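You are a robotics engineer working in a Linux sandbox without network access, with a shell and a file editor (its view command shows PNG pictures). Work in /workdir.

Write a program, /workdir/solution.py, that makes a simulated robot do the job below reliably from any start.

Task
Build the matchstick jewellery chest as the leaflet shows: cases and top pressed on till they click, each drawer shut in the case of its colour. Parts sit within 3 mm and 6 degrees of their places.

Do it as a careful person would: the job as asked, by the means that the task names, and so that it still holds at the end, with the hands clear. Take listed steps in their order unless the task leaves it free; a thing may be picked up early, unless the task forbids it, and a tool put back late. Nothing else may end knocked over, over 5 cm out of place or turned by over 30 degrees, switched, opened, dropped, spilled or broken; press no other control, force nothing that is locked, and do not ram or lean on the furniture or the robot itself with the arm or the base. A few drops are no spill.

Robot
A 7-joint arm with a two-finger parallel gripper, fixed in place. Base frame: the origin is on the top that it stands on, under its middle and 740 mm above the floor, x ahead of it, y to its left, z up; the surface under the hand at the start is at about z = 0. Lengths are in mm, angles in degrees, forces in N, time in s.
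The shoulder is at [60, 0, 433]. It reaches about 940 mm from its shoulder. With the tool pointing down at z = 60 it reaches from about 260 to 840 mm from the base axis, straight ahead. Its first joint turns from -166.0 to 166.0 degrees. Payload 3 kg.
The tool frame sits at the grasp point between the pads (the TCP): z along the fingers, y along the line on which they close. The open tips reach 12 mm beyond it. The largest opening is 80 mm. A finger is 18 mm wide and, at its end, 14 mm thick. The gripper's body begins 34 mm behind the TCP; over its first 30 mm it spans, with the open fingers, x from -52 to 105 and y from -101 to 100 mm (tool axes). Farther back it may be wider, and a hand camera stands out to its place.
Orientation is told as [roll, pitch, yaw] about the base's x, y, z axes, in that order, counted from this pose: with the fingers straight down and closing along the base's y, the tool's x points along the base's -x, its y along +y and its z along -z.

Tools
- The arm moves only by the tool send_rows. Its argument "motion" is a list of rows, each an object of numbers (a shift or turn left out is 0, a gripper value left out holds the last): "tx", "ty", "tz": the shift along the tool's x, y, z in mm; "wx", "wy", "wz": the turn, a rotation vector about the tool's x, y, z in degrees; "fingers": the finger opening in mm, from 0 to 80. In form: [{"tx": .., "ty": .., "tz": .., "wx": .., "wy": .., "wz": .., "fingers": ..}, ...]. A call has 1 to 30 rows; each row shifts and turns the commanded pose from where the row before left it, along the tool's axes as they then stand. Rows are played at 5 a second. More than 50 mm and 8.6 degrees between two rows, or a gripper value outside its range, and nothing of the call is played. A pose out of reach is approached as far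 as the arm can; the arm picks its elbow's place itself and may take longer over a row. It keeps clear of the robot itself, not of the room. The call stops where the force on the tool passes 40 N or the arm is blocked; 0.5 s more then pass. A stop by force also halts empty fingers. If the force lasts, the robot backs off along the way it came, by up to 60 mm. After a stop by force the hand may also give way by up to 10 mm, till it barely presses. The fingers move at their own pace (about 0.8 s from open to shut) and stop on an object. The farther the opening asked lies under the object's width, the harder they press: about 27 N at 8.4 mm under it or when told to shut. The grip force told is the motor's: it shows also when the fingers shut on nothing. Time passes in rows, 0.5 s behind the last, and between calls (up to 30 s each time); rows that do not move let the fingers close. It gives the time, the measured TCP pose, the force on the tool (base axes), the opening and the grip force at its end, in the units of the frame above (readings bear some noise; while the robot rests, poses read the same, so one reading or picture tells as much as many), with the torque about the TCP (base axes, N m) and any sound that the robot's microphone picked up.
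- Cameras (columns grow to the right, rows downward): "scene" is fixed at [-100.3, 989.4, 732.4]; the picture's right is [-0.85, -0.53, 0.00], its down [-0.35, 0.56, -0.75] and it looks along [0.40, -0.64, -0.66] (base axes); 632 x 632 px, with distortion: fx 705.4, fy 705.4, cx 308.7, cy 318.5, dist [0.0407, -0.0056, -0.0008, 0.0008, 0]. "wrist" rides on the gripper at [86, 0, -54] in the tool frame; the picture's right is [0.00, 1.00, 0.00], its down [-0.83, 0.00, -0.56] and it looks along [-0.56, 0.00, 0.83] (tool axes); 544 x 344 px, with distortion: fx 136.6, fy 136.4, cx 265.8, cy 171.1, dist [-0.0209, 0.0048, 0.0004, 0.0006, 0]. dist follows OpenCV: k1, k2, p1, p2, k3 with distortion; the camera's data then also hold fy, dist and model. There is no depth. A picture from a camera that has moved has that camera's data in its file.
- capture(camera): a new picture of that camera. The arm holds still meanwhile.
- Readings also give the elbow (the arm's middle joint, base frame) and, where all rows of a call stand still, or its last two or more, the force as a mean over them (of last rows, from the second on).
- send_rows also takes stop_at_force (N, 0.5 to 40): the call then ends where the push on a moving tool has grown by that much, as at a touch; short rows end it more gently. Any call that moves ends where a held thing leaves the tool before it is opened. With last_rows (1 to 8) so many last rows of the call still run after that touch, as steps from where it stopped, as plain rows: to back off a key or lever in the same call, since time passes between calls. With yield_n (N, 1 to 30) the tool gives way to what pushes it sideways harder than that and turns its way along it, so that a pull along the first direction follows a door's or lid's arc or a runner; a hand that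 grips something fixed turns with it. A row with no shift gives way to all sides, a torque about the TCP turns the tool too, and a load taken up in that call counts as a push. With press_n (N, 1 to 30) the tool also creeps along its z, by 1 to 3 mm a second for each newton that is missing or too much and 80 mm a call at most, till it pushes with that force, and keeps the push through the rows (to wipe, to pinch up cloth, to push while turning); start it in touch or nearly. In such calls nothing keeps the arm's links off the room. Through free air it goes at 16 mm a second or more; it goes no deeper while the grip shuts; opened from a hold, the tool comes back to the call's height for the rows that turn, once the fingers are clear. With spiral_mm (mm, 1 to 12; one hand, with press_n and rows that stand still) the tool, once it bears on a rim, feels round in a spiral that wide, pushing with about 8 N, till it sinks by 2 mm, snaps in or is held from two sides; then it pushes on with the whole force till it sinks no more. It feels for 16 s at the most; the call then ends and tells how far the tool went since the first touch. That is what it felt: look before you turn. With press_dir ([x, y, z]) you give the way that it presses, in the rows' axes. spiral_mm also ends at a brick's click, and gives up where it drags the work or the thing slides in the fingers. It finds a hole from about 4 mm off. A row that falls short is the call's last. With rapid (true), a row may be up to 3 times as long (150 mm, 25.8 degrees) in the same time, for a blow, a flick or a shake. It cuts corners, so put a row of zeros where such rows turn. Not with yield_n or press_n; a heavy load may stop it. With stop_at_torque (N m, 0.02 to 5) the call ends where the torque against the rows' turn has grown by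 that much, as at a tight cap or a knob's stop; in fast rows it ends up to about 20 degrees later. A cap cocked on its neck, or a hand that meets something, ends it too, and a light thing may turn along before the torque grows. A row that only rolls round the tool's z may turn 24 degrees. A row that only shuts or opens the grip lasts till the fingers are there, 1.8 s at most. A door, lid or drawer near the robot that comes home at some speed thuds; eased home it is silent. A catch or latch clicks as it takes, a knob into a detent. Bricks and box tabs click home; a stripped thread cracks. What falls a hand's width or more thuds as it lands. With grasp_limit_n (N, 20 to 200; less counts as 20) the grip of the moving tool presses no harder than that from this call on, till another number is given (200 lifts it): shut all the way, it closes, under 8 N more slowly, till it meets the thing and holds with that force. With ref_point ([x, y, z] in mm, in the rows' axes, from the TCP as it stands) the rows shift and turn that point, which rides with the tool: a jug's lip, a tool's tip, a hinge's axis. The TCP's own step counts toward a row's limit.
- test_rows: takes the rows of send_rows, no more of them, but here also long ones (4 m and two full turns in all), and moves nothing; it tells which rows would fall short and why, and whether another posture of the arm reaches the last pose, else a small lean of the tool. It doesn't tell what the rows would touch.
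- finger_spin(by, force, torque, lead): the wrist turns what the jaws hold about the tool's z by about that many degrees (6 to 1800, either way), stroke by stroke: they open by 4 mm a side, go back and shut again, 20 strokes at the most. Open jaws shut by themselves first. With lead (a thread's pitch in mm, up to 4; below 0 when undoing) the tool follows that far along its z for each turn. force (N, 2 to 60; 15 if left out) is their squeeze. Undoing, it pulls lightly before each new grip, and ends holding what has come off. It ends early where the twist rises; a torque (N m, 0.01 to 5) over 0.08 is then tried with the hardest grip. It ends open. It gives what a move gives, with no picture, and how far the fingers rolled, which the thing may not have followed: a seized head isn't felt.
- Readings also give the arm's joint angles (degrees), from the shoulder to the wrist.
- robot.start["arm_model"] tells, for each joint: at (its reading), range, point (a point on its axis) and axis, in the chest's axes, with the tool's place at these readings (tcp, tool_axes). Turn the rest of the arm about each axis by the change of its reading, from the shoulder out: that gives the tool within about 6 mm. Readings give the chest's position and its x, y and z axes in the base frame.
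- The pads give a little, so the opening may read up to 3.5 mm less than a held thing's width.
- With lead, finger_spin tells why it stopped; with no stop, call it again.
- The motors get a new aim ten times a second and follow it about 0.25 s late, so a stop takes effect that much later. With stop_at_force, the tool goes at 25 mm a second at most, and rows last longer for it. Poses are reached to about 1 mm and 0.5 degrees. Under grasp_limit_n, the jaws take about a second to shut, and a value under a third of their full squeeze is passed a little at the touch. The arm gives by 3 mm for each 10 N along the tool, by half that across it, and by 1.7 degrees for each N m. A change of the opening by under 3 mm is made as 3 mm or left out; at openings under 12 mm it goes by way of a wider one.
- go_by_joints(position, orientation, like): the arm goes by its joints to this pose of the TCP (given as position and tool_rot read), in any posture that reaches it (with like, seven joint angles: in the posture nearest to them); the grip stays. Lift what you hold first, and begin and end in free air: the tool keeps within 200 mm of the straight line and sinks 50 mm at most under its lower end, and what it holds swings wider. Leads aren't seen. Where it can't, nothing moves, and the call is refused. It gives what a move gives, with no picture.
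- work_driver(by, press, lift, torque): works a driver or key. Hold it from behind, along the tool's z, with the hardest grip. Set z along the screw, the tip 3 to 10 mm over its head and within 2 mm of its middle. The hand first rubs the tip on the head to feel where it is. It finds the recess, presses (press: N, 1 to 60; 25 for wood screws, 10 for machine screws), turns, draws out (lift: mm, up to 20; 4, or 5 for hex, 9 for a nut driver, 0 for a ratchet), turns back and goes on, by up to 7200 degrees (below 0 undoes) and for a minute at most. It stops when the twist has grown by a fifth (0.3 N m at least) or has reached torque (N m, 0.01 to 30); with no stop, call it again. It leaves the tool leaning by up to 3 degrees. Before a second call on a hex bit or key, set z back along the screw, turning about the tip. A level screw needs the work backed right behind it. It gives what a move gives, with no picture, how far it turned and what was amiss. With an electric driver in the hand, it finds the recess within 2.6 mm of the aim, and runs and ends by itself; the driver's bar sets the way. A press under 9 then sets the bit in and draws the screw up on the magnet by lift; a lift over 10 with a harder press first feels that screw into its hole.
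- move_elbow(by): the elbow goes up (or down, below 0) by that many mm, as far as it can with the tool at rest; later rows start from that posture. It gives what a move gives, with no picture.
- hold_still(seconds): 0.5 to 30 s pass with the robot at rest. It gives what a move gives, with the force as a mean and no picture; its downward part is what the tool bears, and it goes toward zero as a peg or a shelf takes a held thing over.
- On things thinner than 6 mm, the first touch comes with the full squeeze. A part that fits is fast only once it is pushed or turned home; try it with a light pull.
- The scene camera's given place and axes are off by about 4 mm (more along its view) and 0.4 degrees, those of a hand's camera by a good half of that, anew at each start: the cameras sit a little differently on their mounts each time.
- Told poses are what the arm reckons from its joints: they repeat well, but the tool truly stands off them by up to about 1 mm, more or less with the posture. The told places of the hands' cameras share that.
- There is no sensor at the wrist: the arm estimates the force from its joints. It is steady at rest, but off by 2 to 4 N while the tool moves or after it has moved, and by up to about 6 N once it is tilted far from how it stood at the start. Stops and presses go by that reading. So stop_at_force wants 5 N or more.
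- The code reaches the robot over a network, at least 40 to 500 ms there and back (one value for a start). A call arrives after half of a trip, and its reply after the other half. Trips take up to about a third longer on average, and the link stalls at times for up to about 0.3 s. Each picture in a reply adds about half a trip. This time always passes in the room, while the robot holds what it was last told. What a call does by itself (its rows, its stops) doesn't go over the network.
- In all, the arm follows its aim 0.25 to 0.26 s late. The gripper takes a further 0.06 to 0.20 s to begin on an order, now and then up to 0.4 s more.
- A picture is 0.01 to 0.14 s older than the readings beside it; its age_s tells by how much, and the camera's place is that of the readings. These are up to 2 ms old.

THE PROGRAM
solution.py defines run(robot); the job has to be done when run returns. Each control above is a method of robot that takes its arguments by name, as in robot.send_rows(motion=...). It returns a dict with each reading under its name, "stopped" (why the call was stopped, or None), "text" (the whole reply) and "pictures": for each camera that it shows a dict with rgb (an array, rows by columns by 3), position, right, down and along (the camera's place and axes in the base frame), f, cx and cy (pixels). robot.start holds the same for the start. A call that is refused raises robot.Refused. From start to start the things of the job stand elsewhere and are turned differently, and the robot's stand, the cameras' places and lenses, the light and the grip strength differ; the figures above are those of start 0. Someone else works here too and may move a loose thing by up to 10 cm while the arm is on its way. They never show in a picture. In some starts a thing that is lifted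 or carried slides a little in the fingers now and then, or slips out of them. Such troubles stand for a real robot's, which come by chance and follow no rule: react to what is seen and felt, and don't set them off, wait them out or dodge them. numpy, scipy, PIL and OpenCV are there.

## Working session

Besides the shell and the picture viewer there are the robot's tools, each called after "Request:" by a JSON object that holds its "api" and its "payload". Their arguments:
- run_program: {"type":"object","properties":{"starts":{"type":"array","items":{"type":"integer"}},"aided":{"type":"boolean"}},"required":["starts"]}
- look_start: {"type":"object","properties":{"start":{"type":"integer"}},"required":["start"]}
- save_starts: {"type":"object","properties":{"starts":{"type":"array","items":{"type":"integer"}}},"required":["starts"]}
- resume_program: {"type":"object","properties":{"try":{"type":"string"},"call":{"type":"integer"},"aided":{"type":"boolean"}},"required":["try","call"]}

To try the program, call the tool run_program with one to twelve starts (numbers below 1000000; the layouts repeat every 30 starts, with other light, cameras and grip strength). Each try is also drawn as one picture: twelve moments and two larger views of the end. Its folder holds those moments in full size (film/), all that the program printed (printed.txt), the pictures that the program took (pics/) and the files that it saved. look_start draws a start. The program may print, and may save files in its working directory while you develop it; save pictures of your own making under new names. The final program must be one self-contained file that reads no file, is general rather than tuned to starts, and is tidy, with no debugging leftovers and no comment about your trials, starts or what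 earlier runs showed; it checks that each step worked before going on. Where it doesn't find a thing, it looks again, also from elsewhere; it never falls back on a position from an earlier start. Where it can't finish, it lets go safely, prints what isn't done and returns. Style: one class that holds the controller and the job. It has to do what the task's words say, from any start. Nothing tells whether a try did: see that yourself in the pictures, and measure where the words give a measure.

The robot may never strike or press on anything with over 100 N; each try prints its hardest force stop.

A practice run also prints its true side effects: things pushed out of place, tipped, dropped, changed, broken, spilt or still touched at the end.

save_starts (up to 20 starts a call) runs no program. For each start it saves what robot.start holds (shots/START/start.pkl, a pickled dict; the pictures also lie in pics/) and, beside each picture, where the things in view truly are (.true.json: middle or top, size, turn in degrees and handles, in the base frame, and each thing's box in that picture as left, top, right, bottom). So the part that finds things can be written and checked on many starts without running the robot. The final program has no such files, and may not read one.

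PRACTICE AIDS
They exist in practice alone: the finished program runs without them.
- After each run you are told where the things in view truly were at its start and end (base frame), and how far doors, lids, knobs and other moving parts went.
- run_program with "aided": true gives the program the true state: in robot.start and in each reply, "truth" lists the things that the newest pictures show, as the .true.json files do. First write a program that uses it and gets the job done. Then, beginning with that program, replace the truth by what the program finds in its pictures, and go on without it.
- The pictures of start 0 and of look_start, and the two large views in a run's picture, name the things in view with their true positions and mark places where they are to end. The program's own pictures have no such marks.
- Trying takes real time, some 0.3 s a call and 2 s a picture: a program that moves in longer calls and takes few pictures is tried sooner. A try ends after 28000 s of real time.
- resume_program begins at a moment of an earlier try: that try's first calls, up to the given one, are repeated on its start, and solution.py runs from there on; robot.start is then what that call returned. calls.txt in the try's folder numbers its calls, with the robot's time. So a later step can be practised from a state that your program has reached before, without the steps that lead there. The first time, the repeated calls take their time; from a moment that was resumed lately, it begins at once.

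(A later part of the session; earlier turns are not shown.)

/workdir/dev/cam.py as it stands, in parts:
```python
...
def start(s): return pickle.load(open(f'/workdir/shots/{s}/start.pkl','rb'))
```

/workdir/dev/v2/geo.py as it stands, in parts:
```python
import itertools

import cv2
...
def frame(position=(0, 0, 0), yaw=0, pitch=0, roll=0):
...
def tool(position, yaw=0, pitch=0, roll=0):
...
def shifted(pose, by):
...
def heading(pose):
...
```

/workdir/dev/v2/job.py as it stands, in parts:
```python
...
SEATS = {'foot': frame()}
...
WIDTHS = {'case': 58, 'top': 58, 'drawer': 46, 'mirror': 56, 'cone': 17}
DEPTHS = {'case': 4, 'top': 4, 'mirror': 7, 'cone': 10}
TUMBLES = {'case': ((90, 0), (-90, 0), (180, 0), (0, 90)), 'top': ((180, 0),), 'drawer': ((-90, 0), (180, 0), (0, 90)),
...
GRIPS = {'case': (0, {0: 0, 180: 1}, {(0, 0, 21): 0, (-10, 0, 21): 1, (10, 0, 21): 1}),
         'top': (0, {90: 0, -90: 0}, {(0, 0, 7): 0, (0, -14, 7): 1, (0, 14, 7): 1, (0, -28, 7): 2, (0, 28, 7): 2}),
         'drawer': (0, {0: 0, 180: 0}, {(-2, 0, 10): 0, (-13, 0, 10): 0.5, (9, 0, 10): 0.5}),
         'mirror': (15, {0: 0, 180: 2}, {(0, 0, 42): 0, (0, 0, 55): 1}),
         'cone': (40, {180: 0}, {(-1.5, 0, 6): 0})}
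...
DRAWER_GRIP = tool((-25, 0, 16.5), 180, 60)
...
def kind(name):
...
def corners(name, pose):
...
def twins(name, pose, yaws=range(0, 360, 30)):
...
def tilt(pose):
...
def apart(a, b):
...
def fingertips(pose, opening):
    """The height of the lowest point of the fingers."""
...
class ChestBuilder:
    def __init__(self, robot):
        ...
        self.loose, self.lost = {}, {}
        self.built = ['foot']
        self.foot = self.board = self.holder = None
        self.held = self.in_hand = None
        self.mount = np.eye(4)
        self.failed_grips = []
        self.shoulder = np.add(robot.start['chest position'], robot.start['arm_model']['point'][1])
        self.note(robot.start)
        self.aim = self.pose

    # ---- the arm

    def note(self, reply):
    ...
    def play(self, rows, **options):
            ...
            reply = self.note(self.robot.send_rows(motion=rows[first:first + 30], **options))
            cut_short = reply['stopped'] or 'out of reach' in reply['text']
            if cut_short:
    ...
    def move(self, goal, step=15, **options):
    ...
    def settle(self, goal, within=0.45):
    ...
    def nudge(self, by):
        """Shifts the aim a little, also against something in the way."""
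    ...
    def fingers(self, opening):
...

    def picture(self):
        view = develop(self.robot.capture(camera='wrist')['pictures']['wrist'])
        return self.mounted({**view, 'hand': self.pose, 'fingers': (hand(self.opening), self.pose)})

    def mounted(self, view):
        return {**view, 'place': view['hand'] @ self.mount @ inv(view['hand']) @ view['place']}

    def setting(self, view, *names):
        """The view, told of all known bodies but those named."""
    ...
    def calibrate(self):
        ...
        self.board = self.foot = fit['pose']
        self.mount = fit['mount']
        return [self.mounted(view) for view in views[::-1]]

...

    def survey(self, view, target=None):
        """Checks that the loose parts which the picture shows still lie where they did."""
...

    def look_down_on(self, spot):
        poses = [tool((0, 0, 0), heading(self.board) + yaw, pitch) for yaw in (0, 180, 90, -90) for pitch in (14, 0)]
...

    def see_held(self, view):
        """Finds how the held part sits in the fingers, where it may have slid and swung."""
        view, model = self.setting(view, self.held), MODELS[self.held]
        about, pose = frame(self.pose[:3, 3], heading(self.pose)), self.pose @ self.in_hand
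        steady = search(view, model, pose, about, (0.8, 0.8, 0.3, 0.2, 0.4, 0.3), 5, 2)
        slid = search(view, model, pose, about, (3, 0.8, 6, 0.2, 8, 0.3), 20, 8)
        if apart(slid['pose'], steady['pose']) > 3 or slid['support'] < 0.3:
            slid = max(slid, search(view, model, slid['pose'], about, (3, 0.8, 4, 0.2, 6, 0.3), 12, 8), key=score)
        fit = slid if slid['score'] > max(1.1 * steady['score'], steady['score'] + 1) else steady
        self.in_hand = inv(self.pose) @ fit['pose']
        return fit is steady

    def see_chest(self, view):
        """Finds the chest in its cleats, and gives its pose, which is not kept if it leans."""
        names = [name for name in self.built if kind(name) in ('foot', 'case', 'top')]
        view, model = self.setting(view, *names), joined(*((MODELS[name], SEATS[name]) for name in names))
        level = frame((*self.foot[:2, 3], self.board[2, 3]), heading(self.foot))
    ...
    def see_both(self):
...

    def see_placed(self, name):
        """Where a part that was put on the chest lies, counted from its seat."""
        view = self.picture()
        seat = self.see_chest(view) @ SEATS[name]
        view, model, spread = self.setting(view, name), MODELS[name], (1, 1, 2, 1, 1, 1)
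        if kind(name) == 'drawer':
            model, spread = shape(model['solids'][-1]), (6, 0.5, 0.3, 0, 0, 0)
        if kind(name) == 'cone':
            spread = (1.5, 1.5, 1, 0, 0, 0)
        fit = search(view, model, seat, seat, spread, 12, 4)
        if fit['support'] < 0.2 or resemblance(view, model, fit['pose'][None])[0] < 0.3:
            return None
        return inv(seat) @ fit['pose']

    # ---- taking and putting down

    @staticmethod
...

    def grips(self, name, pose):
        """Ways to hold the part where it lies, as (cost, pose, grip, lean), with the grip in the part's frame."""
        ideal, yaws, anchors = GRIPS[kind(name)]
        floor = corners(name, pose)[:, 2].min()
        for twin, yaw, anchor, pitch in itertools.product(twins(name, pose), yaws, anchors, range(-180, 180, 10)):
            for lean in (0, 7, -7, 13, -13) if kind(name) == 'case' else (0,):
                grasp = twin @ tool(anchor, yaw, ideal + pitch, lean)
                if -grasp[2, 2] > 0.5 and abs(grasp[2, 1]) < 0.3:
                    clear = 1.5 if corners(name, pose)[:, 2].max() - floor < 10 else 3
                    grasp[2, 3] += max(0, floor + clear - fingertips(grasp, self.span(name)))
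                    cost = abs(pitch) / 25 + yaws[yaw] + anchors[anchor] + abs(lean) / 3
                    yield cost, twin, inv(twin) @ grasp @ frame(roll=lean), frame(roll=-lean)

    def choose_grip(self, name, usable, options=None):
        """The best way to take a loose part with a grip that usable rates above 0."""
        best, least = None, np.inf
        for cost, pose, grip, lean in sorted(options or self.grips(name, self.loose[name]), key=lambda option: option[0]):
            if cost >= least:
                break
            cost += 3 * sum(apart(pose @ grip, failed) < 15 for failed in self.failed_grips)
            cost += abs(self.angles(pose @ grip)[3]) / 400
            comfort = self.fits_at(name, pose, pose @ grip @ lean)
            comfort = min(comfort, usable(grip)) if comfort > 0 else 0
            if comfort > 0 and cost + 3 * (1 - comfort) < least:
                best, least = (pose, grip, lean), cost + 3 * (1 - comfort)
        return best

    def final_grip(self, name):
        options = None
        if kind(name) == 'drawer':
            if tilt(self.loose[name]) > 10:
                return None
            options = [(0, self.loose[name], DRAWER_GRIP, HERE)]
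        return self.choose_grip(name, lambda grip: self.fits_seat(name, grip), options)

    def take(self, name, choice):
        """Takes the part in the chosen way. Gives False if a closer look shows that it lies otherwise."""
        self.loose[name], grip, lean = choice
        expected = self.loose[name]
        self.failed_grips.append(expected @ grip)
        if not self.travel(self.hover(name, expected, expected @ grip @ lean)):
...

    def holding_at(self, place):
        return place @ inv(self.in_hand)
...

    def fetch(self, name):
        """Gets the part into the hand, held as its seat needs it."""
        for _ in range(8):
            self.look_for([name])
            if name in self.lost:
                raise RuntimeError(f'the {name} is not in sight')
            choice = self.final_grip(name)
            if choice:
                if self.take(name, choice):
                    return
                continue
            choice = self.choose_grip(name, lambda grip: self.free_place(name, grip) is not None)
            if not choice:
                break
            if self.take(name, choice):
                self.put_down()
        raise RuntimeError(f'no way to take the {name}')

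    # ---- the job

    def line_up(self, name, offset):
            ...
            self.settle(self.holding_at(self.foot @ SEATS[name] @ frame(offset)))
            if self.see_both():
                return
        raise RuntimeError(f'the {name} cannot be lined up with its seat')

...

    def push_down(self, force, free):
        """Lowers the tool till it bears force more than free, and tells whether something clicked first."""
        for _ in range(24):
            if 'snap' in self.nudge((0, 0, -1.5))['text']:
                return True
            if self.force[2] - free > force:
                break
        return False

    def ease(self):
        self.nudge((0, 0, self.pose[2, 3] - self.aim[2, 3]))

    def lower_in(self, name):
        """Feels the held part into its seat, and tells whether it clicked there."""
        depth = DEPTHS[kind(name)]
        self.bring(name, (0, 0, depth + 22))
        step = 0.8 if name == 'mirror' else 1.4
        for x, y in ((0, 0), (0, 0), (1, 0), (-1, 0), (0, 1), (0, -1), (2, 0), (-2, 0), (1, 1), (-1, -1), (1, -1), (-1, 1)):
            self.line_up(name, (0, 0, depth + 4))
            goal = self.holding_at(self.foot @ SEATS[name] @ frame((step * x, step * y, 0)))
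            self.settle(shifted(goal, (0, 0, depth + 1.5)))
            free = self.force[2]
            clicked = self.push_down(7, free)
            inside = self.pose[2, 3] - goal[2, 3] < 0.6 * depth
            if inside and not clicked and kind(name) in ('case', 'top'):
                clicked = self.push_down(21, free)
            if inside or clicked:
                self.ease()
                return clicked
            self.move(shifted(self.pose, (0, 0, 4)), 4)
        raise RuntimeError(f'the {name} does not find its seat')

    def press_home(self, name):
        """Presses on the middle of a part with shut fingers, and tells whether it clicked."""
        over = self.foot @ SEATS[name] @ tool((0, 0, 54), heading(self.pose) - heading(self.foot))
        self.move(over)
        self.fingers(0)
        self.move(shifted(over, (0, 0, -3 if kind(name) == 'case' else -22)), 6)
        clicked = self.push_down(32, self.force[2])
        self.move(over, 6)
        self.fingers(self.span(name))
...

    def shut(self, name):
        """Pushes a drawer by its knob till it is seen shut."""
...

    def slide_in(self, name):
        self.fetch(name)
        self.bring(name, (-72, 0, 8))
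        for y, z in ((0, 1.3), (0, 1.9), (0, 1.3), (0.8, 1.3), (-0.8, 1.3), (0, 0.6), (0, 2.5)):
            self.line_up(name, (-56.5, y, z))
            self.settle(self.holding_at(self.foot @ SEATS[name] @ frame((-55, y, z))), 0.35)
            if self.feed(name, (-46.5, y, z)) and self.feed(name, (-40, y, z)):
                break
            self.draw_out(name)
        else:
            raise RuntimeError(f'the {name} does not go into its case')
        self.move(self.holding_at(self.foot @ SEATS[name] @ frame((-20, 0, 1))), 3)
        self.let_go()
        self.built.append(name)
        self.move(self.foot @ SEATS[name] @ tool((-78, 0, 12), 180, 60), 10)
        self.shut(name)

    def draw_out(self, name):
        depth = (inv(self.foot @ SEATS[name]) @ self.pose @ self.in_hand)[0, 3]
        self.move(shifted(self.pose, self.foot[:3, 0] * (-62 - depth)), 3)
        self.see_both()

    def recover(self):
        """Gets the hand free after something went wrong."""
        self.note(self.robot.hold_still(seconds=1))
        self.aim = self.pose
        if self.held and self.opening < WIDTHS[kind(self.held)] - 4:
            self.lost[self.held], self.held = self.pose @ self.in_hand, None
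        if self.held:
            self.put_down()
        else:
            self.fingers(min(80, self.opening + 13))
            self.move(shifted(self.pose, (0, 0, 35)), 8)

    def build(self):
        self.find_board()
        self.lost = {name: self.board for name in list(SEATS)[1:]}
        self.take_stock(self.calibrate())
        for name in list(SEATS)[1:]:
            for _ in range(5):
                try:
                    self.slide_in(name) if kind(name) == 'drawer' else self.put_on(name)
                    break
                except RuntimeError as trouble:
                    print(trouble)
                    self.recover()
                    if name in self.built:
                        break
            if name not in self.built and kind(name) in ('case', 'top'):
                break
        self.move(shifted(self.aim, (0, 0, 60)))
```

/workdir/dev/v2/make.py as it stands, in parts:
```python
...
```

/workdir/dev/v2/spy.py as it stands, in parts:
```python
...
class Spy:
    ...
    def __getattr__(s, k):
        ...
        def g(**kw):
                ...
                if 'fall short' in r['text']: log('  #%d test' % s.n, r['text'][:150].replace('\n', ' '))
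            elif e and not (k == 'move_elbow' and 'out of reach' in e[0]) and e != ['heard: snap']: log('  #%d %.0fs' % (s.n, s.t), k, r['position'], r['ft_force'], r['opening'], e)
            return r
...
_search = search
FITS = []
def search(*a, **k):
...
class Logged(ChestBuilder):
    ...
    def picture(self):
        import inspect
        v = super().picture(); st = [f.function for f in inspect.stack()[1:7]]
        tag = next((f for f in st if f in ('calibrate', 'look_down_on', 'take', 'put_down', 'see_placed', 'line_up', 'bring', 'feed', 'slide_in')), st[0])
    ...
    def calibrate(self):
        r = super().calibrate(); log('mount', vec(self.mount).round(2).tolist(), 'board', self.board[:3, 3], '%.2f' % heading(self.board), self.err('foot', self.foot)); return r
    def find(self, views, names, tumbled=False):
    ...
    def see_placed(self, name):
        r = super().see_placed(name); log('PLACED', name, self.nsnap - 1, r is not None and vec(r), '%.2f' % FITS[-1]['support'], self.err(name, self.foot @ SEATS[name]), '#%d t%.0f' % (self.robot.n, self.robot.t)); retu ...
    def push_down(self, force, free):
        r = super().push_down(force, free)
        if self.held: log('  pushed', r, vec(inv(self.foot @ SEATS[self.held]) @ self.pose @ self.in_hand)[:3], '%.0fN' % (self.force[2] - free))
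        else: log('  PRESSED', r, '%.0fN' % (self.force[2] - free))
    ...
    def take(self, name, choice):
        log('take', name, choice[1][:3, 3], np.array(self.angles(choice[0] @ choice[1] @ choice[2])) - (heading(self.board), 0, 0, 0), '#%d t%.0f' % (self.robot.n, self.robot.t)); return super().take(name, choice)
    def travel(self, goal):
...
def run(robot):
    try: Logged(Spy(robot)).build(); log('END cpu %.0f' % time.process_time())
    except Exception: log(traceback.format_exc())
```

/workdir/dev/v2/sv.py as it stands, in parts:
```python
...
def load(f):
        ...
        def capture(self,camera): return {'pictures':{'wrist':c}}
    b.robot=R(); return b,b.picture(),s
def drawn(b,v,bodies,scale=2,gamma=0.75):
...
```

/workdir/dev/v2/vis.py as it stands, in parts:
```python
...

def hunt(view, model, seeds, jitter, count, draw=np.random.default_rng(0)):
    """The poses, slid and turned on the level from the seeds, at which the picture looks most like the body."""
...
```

View /workdir/tmp/a.png

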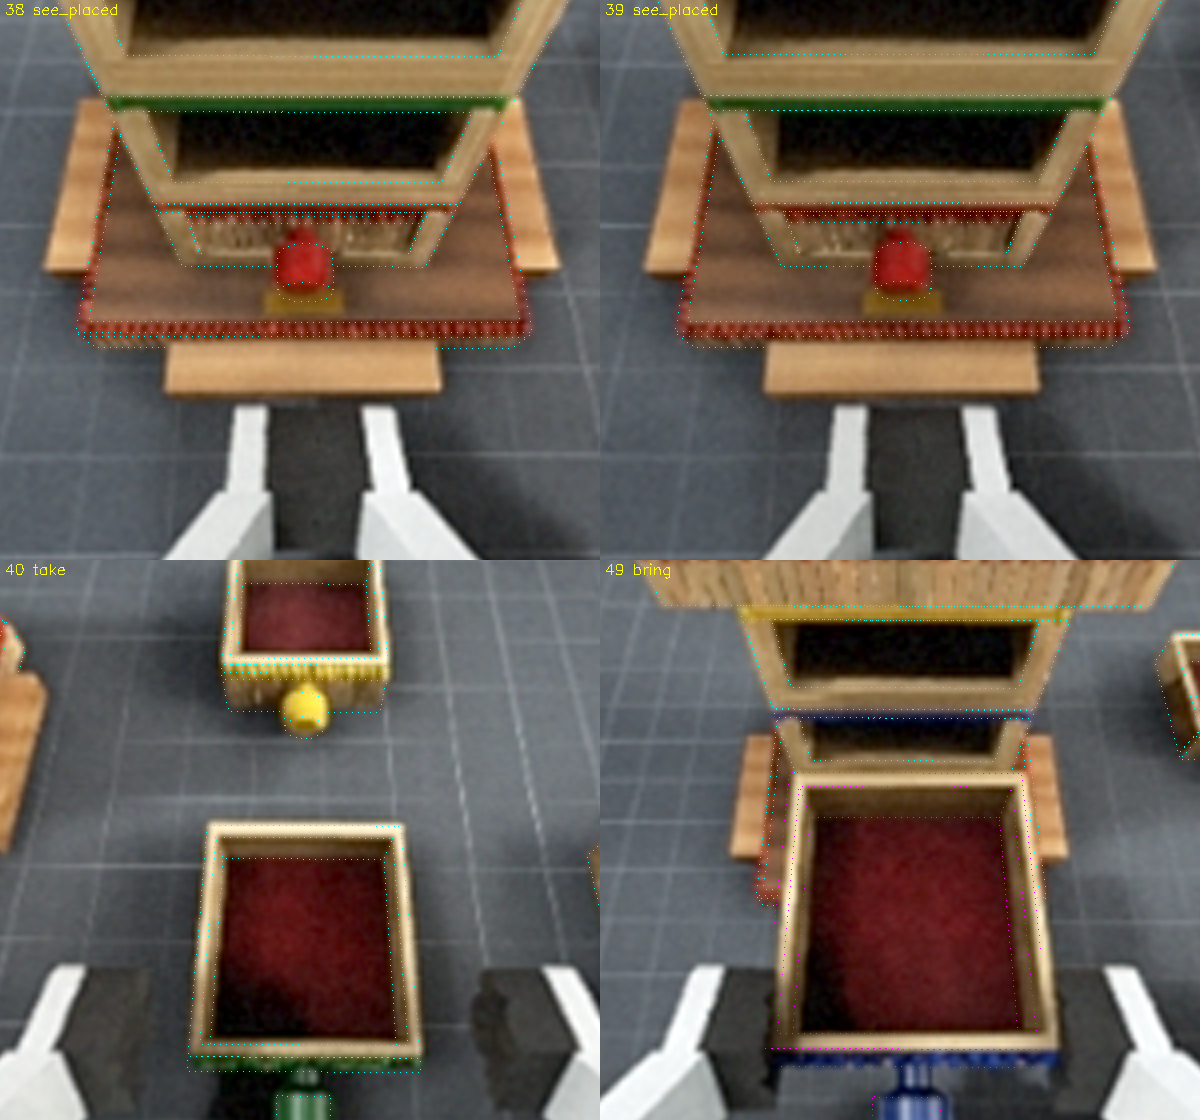

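```bash
cd /workdir/dev/v2; cp job.py job_028.py; python - <<'EOF'
s=open('job.py').read()
def rep(a,b,n=1):
    global s
    assert s.count(a)>=1,a
    s=s.replace(a,b)
def cut(a,b,new):
    global s
    i=s.index(a); j=s.index(b,i) if b else len(s); s=s[:i]+new+s[j:]
# state
cut("        self.built = ['foot']","    # ---- the arm",'''        self.built = ['foot']
        self.foot = self.board = self.holder = None
        self.held = self.in_hand = None
        self.clicked = False
        self.failed_grips = []
        self.shoulder = np.add(robot.start['chest position'], robot.start['arm_model']['point'][1])
        self.note(robot.start)
        self.aim = self.pose
        self.mount = inv(self.pose) @ develop(robot.start['pictures']['wrist'])['place']

''')
rep('''            cut_short = reply['stopped']''','''            self.clicked |= 'snap' in reply['text']
            cut_short = reply['stopped']''')
cut("    def picture(self):","    def setting(self",'''    def picture(self):
        self.note(self.robot.hold_still(seconds=0.5))
        view = develop(self.robot.capture(camera='wrist')['pictures']['wrist'])
        return {**view, 'hand': self.pose, 'place': self.pose @ self.mount, 'fingers': (hand(self.opening), self.pose)}

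''')
rep('''        self.mount = fit['mount']
        return [self.mounted(view) for view in views[::-1]]''','''        self.mount = fit['mount'] @ self.mount
        return [{**view, 'place': view['hand'] @ self.mount} for view in views[::-1]]''')
cut("    def survey(self","    def look_down_on",'''    def survey(self, view):
        """Checks that the loose parts which the picture shows still lie where they did."""
        for name, pose in list(self.loose.items()):
            near = self.setting(view, name)
            if self.plain(near, name, pose) and resemblance(near, MODELS[name], pose[None])[0] < 0.46:
                self.lost[name] = self.loose.pop(name)

''')
cut("    def see_held(self","    def see_chest",'''    def see_held(self, view):
        """Finds how the held part sits in the fingers, and tells whether it has neither slid nor swung."""
        view, model = self.setting(view, self.held), MODELS[self.held]
        about, pose = frame(self.pose[:3, 3], heading(self.pose)), self.pose @ self.in_hand
        askew = np.degrees(np.arccos(min(1, np.abs(self.in_hand[1, :3]).max())))
        side, roll = 0.3 + askew / 10, 0.2 + askew / 3
        fit = search(view, model, pose, about, (0.6, side, 0.3, roll, 0.4, 0.3), 5, 2)
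        slid = search(view, model, pose, about, (3, side, 6, roll, 8, 0.3), 20, 8)
        if apart(slid['pose'], fit['pose']) > 3 or slid['support'] < 0.3:
            slid = max(slid, search(view, model, slid['pose'], about, (3, side, 4, roll, 6, 0.3), 12, 8), key=score)
        if slid['score'] > max(1.1 * fit['score'], fit['score'] + 1) and (kind(self.held) != 'cone' or slid['support'] > 0.5):
            fit = slid
        self.in_hand = inv(self.pose) @ fit['pose']
        return apart(fit['pose'], pose) < 2.5

''')
cut("    def see_placed(self","    # ---- taking",'''    def see_placed(self, name):
        """Where a part that was put on the chest lies, counted from its seat, or None if it is not seen there."""
        view = self.picture()
        seat = self.see_chest(view) @ SEATS[name]
        view, model = self.setting(view, name), MODELS[name]
        if kind(name) == 'drawer':
            model = shape(model['solids'][-1])
            fits = [refine([view], model, pose, seat, (1.5, 0.5, 0.3, 0, 0, 0), pose)
                    for x in range(0, -40, -3) for pose in [seat @ frame((x, 0, 0))]]
        else:
            fits = [search(view, model, seat, seat, (1.5, 1.5, 1, 0, 0, 0) if kind(name) == 'cone' else (1, 1, 2, 1, 1, 1), 12, 4)]
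        looks = resemblance(view, model, np.array([fit['pose'] for fit in fits]))
        best = np.argmax(2 * looks + [fit['support'] for fit in fits])
        return inv(seat) @ fits[best]['pose'] if fits[best]['support'] > 0.15 and looks[best] > 0.3 else None

''')
cut("    def grips(self","    def holding_at",'''    def grips(self, name, pose):
        """Ways to hold the part where it lies, as (cost, pose, grip), with the grip in the part's frame."""
        ideal, yaws, anchors = GRIPS[kind(name)]
        heights = corners(name, pose)[:, 2]
        lowest = heights.min() + (1.5 if np.ptp(heights) < 10 else 3)
        for twin, yaw, anchor, pitch in itertools.product(twins(name, pose), yaws, anchors, range(-180, 180, 10)):
            for lean in (0, 7, -7, 13, -13) if kind(name) == 'case' else (0,):
                grasp = twin @ tool(anchor, yaw, ideal + pitch, lean)
                if -grasp[2, 2] > 0.5 and abs(grasp[2, 1]) < 0.3:
                    grasp[2, 3] += max(0, lowest - fingertips(grasp, self.span(name)))
                    yield abs(pitch) / 25 + yaws[yaw] + anchors[anchor] + abs(lean) / 3, twin, inv(twin) @ grasp

    def choose_grip(self, name, usable, options=None):
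        """The best way to take a loose part with a grip that usable rates above 0."""
        best, least = None, np.inf
        for cost, pose, grip in sorted(options or self.grips(name, self.loose[name]), key=lambda option: option[0]):
            if cost >= least:
                break
            cost += 3 * sum(apart(pose @ grip, failed) < 15 for failed in self.failed_grips)
            cost += abs(self.angles(pose @ grip)[3]) / 400
            comfort = self.fits_at(name, pose, pose @ grip)
            comfort = min(comfort, usable(grip)) if comfort > 0 else 0
            if comfort > 0 and cost + 3 * (1 - comfort) < least:
                best, least = (pose, grip), cost + 3 * (1 - comfort)
        return best

    def final_grip(self, name):
        options = None
        if kind(name) == 'drawer':
            if tilt(self.loose[name]) > 10:
                return None
            options = [(0, self.loose[name], DRAWER_GRIP)]
        return self.choose_grip(name, lambda grip: self.fits_seat(name, grip), options)

    def take(self, name, expected, grip, just_seen):
        """Takes the part with this grip. Gives False if a closer look or the fingers show that it lies otherwise."""
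        self.loose[name] = expected
        if not self.travel(self.hover(name, expected, expected @ grip)):
            self.failed_grips.append(expected @ grip)
            return False
        self.fingers(self.span(name))
        view = self.picture()
        rating, pose = self.locate([self.setting(view, name)], name, expected)
        if rating:
            self.loose[name] = pose
        elif not just_seen:
            self.lost[name] = self.loose.pop(name)
        self.survey(view)
        self.find([view], self.lost)
        pose = self.loose.get(name)
        if pose is None or apart(pose, expected) > 12 or self.fits_at(name, pose, pose @ grip) <= 0:
            return False
        grasp = pose @ grip
        hover = self.hover(name, pose, grasp)
        self.failed_grips.append(grasp)
        self.move(hover)
        self.lost[name] = self.loose.pop(name)
        self.move(shifted(grasp, (0, 0, 3)), 5, stop_at_force=9)
        self.settle(grasp, 0.6)
        self.fingers(0)
        if abs(self.opening - WIDTHS[kind(name)]) > 3.5:
            self.fingers(self.span(name))
            self.move(hover, 5)
            return False
        self.failed_grips.pop()
        del self.lost[name]
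        self.held, self.in_hand = name, shifted(inv(grip), (inv(self.pose) @ grasp)[:3, 3] * (1, 0, 1))
        self.clicked = False
        self.move(hover, 5)
        return True

''')
cut("    def fetch(self","    # ---- the job",'''    def fetch(self, name):
        """Gets the part into the hand, held as its seat needs it."""
        for _ in range(8):
            missed = name in self.lost
            self.look_for([name])
            if name in self.lost:
                raise RuntimeError(f'the {name} is not in sight')
            final = self.final_grip(name)
            choice = final or self.choose_grip(name, lambda grip: self.free_place(name, grip) is not None)
            if not choice:
                break
            if self.take(name, *choice, missed):
                if final:
                    return
                self.put_down()
        raise RuntimeError(f'no way to take the {name}')

''')
rep("            if self.see_both():\n                return\n","            if self.clicked or self.see_both():\n                return\n")
cut("    def push_down(self","    def shut(self",'''    def push_down(self, force, free):
        """Lowers the tool till something clicks or it bears force more than free."""
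        for _ in range(24):
            if self.clicked or self.force[2] - free > force:
                break
            self.nudge((0, 0, -1.5))

    def lower_in(self, name):
        """Feels the held part into its seat, and presses a case or the top home."""
        depth = DEPTHS[kind(name)]
        self.bring(name, (0, 0, depth + 22))
        step = 0.8 if name == 'mirror' else 1.4
        for x, y in ((0, 0), (0, 0), (1, 0), (-1, 0), (0, 1), (0, -1), (2, 0), (-2, 0), (1, 1), (-1, -1), (1, -1), (-1, 1)):
            self.line_up(name, (0, 0, depth + 4))
            goal = self.holding_at(self.foot @ SEATS[name] @ frame((step * x, step * y, 0)))
            if not self.clicked:
                self.settle(shifted(goal, (0, 0, depth + 1.5)))
            free = self.force[2]
            self.push_down(7, free)
            if self.clicked or self.pose[2, 3] - goal[2, 3] < 0.6 * depth:
                self.push_down(21 if kind(name) in CLICKING else 0, free)
                self.nudge((0, 0, self.pose[2, 3] - self.aim[2, 3]))
                return
            self.move(shifted(self.pose, (0, 0, 4)), 4)
        raise RuntimeError(f'the {name} does not find its seat')

    def press_home(self, name):
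        """Presses on the middle of a part with shut fingers."""
        over = self.foot @ SEATS[name] @ tool((0, 0, 54), heading(self.pose) - heading(self.foot))
        self.move(over)
        self.fingers(0)
        self.move(shifted(over, (0, 0, -3 if kind(name) == 'case' else -22)), 6)
        self.push_down(32, self.force[2])
        self.move(over, 6)
        self.fingers(self.span(name))

    def leave_on_seat(self, name):
        self.let_go()
        self.built.append(name)
        self.move(self.hover(name, self.foot @ SEATS[name], self.pose), 8)

    def put_on(self, name):
        if name not in self.built:
            self.fetch(name)
            self.lower_in(name)
            self.leave_on_seat(name)
        offset = self.see_placed(name)
        if not self.clicked and (offset is None or norm(offset[:3, 3]) > 3):
            self.built.remove(name)
            self.lost[name] = self.foot @ SEATS[name]
            raise RuntimeError(f'the {name} is not on its seat')
        if not self.clicked and kind(name) in CLICKING:
            self.press_home(name)
            if not self.clicked:
                raise RuntimeError(f'the {name} does not click')

''')
cut("    def slide_in(self","    def draw_out",'''    def slide_in(self, name):
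        self.fetch(name)
        self.bring(name, (-72, 0, 8))
        for y, z in ((0, 1.3), (0, 1.3), (0, 0.7), (0, 1.9), (0.8, 1.3), (-0.8, 1.3), (0, 2.5)):
            self.line_up(name, (-56.5, y, z))
            self.settle(self.holding_at(self.foot @ SEATS[name] @ frame((-55, y, z))), 0.35)
            if self.feed(name, (-46.5, y, z)) and self.feed(name, (-40, y, z)):
                break
            self.draw_out(name)
            self.see_both()
        else:
            raise RuntimeError(f'the {name} does not go into its case')
        self.move(self.holding_at(self.foot @ SEATS[name] @ frame((-20, 0, 1))), 3)
        self.let_go()
        self.built.append(name)
        self.move(self.foot @ SEATS[name] @ tool((-78, 0, 12), 180, 60), 10)

    def put_in(self, name):
        if name not in self.built:
            self.slide_in(name)
        self.shut(name)

''')
cut("    def draw_out(self",None,'''    def draw_out(self, name):
        depth = (inv(self.foot @ SEATS[name]) @ self.pose @ self.in_hand)[0, 3]
        self.move(shifted(self.pose, self.foot[:3, 0] * (-62 - depth)), 3)

    def recover(self):
        """Gets the hand free after something went wrong."""
        self.note(self.robot.hold_still(seconds=1))
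        self.aim, name = self.pose, self.held
        if name and self.opening < WIDTHS[kind(name)] - 4:
            self.lost[name], self.held = self.pose @ self.in_hand, None
        if not self.held:
            self.fingers(min(80, self.opening + 13))
            self.move(shifted(self.pose, (0, 0, 35)), 8)
        elif self.clicked:
            self.leave_on_seat(name)
        else:
            at_seat = norm((self.holding_at(self.foot @ SEATS[name]) - self.pose)[:3, 3]) < 60
            if at_seat and kind(name) == 'drawer':
                self.draw_out(name)
            else:
                self.move(shifted(self.pose, (0, 0, 20)), 5)
            self.put_down()

    def fit_part(self, name):
        for _ in range(5):
            try:
                return self.put_in(name) if kind(name) == 'drawer' else self.put_on(name)
            except RuntimeError as trouble:
                print(f'Trying again, as {trouble}.')
                self.recover()
        raise RuntimeError(f'the {name} could not be fitted')

    def withdraw(self):
        """Sets down what is still held on whatever lies under it, and lifts the hand clear."""
        with contextlib.suppress(RuntimeError, self.robot.Refused):
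            if self.held:
                self.move(shifted(self.pose, (0, 0, -self.pose[2, 3])), 5, stop_at_force=7)
        with contextlib.suppress(RuntimeError, self.robot.Refused):
            if self.held:
                self.let_go()
            self.move(shifted(self.pose, (0, 0, 60)))

    def build(self):
        to_do = list(SEATS)[1:]
        try:
            self.find_board()
            self.lost = dict.fromkeys(to_do, self.board)
            self.take_stock(self.calibrate())
            while to_do:
                self.fit_part(to_do[0])
                del to_do[0]
            print('The chest is built.')
        except (RuntimeError, self.robot.Refused) as trouble:
            print(f'Stopped, as {trouble}. Not done: {", ".join(to_do)}.')
        self.withdraw()
''')
rep("DEPTHS =","CLICKING = ('case', 'top')\nDEPTHS =")
open('job.py','w').write(s)
g=open('geo.py').read().replace("import itertools\n","import contextlib\nimport itertools\n"); open('geo.py','w').write(g)
p=open('spy.py').read()
i=p.index("    def survey(self"); j=p.index("    def see_held")
p=p[:i]+'''    def survey(self, view):
        import inspect
        before = set(self.loose); super().survey(view); f = inspect.stack()[1]
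        if f.function == 'take':
            n = f.frame.f_locals['name']; log(' hover', self.nsnap - 1, n, '%.2f/%.2f' % self.last_best, n in self.loose and self.err(n, self.loose[n]))
        for n in before - set(self.loose): log('  GONE', self.nsnap - 1, n, self.err(n, self.lost[n]))
'''+p[j:]
p=p.replace("'%.2f' % FITS[-1]['support'], self.err(name, self.foot","self.err(name, self.foot")
p=p.replace("        r = super().push_down(force, free)\n","        super().push_down(force, free); r = self.clicked\n")
p=p.replace("def take(self, name, choice):\n        log('take', name, choice[1][:3, 3], np.array(self.angles(choice[0] @ choice[1] @ choice[2]))","def take(self, name, *choice):\n        log('take', name, choice[1][:3, 3], np.array(self.angles(choice[0] @ choice[1]))").replace("super().take(name, choice)","super().take(name, *choice)")
p=p.replace("        v = super().picture(); st","        p0 = self.pose; v = super().picture(); DRIFT.append(norm((p0 - self.pose)[:3, 3])); st").replace("FITS = []","FITS = []; DRIFT = []")
p=p.replace("log('END cpu %.0f' % time.process_time())","log('END cpu %.0f drift %.2f %.2f' % (time.process_time(), np.median(DRIFT or [0]), max(DRIFT or [0])))")
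p=p.replace("log('mount', vec(self.mount).round(2).tolist()","log('mount', self.mount[:3, 3].round(2).tolist()")
p=p.replace("            elif e and not","            elif e and k != 'hold_still' and not")
open('spy.py','w').write(p)
v=open('sv.py').read()
v=v.replace("    b.robot=R(); return","""        def hold_still(self,seconds): return None
    if norm(b.mount[:3,3])<20:
        b.mount=b.mount@inv(b.pose)@develop(c)['place']
    b.note=lambda r: r
    b.robot=R(); return""")
open('sv.py','w').write(v)
EOF
python make.py spy.py; export OMP_NUM_THREADS=1
cat > tk.py <<'EOF'
import sys,re
from sv import *
def one(a):
    run,st=a; fs=snapfiles(run,st); out=''
    for name,k in re.findall(r'PLACED (\w+ drawer) (\d+)',open('/workdir/runs/%03d_start%s/log.txt'%(run,st)).read()):
        b,v,s=load(fs[int(k)]); S=SEATS[name].copy(); out+='\n%d %s %s:'%(st,k,name)
        for d in (0,3,7,20):
            SEATS[name]=S@frame((d,0,0))
            if d>3:
                b.built=['foot']+[n for n in b.built if kind(n) in('case','top')]+[name]
            r=b.see_placed(name); out+=' None' if r is None else ' %.1f'%(r[0,3]+d)
        SEATS[name]=S
    return out
if __name__=='__main__':
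    from multiprocessing import Pool
    print(''.join(Pool(2).map(one,[(27,6),(28,2),(28,10),(28,1),(28,9)])))
EOF
python tk.py
cat > tl.py <<'EOF'
import sys,re
from sv import *
def one(a):
    run,st=a; out=[]
    for k,f in enumerate(snapfiles(run,st)[9:60]):
        b,v,s=load(f)
        if s['tag'] not in('take','put_down','look_down_on'): continue
        for name,pose in b.loose.items():
            near=b.setting(v,name)
            if b.plain(near,name,pose): out.append((round(resemblance(near,MODELS[name],pose[None])[0],2),name,st,k+9))
    return out
if __name__=='__main__':
    from multiprocessing import Pool
    R=sorted(sum(Pool(2).map(one,[(27,6),(28,2),(28,10),(28,1),(28,9),(28,11)]),[])); print(len(R),[(float(r[0]),*r[1:]) for r in R[:30]])
EOF
python tl.py
```

```text
6 36 red drawer: -29.4 -29.4 -29.2 -0.1
6 44 green drawer: 0.1 0.1 0.3 -0.3
6 54 blue drawer: -27.3 -27.3 -27.1 -0.3
6 62 yellow drawer: 0.1 0.1 0.3 -0.2
2 35 red drawer: -29.6 -29.6 -29.5 -0.4
2 41 green drawer: -0.4 -0.3 -1.2 -0.8
2 49 blue drawer: -27.3 -27.3 -27.1 -0.6
2 57 yellow drawer: 0.4 0.4 0.6 0.8
10 36 red drawer: -29.5 -29.6 -29.4 1.2
10 51 green drawer: 0.3 0.3 0.7 1.1
10 59 blue drawer: -27.6 -27.6 -27.3 -0.5
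10 67 yellow drawer: 0.1 0.0 0.2 -0.4
1 36 red drawer: -29.1 -29.1 -29.0 -0.5
1 42 green drawer: 0.0 0.0 0.2 -0.4
1 50 blue drawer: 0.1 2.2 3.7 -0.4
1 58 yellow drawer: 0.3 0.3 0.6 0.0
9 37 red drawer: -29.2 -29.2 -29.1 -9.1
9 38 red drawer: -28.5 -28.5 -28.8 -8.9
9 39 red drawer: -28.7 -28.7 -28.8 -9.3
9 45 green drawer: 0.0 0.0 0.3 -0.4
9 53 blue drawer: 0.2 0.2 0.3 -0.2
9 61 yellow drawer: 0.4 0.4 0.6 0.2
270 [(0.2, 'blue drawer', 6, 45), (0.53, 'top', 11, 48), (0.54, 'top', 11, 46), (0.55, 'top', 11, 40), (0.55, 'top', 11, 55), (0.56, 'blue drawer', 10, 52), (0.56, 'top', 11, 32), (0.56, 'top', 11, 50), (0.57, 'top', 11, 26), (0.57, 'top', 11, 30), (0.57, 'top', 11, 35), (0.57, 'top', 11, 44), (0.57, 'top', 11, 52), (0.57, 'top', 11, 57), (0.57, 'top', 11, 59), (0.58, 'right cone', 6, 55), (0.58, 'top', 11, 42), (0.59, 'top', 11, 28), (0.59, 'top', 11, 37), (0.6, 'green drawer', 11, 30), (0.6, 'green drawer', 11, 46), (0.61, 'green drawer', 10, 37), (0.61, 'green drawer', 11, 28), (0.61, 'green drawer', 11, 40), (0.61, 'green drawer', 11, 55), (0.61, 'green drawer', 11, 57), (0.62, 'green drawer', 11, 26), (0.62, 'green drawer', 11, 32), (0.62, 'green drawer', 11, 42), (0.62, 'green drawer', 11, 44)]
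```

```bash
cd /workdir/dev/v2; python - <<'EOF'
s=open('job.py').read()
def cut(a,b,new):
    global s
    i=s.index(a); j=s.index(b,i) if b else len(s); s=s[:i]+new+s[j:]
s=s.replace("pose[None])[0] < 0.46","pose[None])[0] < 0.49")
cut("    def see_placed(self","    # ---- taking",'''    def see_placed(self, name):
        """Where a part that was put on the chest lies, counted from its seat, or None if it is not seen there."""
        view = self.picture()
        seat = self.see_chest(view) @ SEATS[name]
        view, model = self.setting(view, name), MODELS[name]
        if kind(name) == 'drawer':
            model = shape(model['solids'][-1])
            knob = max((seat @ frame((x, 0, 0)) for x in range(-30, 2)), key=lambda pose: vividness(view, model, pose))
            fit = refine([view], model, knob, seat, (1.5, 0.5, 0.3, 0, 0, 0), knob)
        else:
            fit = search(view, model, seat, seat, (1.5, 1.5, 1, 0, 0, 0) if kind(name) == 'cone' else (1, 1, 2, 1, 1, 1), 12, 4)
        if fit['support'] < 0.15 or resemblance(view, model, fit['pose'][None])[0] < 0.3:
            return None
        return inv(seat) @ fit['pose']

''')
open('job.py','w').write(s)
v=open('vis.py').read()
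v=v.replace('''def hunt(view''','''def vividness(view, model, pose):
    """How strongly the picture shows the colour of a small, plain body where it would lie."""
    points = moved(pose, model['middle'] + 0.7 * (model['edges'][:, 0] - model['middle']))
    colours = chroma(cv2.remap(view['rgb'], project(view, points)[None].astype(np.float32), None, cv2.INTER_LINEAR))
    return (colours * np.conj(chroma(PAINT[model['stuff'][0]]))).real.mean()


def hunt(view''')
open('vis.py','w').write(v)
EOF
python make.py spy.py; export OMP_NUM_THREADS=1; python tk.py | tr '\n' '|'
```

```text
|6 36 red drawer: 0.5 0.5 0.5 0.5|6 44 green drawer: 0.6 0.6 0.3 0.3|6 54 blue drawer: 0.7 0.6 0.1 0.1|6 62 yellow drawer: 0.3 0.3 0.3 0.3|2 35 red drawer: -0.0 -0.0 -0.0 -0.0|2 41 green drawer: -0.4 -0.3 -0.4 -0.4|2 49 blue drawer: 0.5 0.6 0.3 0.3|2 57 yellow drawer: 0.7 3.4 7.5 7.5|10 36 red drawer: 0.9 0.8 0.8 0.8|10 51 green drawer: 0.8 0.8 0.7 0.7|10 59 blue drawer: 0.6 0.5 0.3 0.2|10 67 yellow drawer: 0.4 3.5 7.2 7.2|1 36 red drawer: 0.8 0.8 0.8 0.8|1 42 green drawer: 1.4 1.3 0.2 0.2|1 50 blue drawer: 1.5 1.6 0.3 0.3|1 58 yellow drawer: 0.6 0.6 0.6 0.6|9 37 red drawer: 0.4 0.4 0.4 0.4|9 38 red drawer: 0.6 0.6 0.5 0.6|9 39 red drawer: 0.7 0.7 0.7 0.7|9 45 green drawer: 0.6 0.6 0.3 0.3|9 53 blue drawer: 0.7 0.7 0.3 0.3|9 61 yellow drawer: 0.6 0.6 0.6 0.6|
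```

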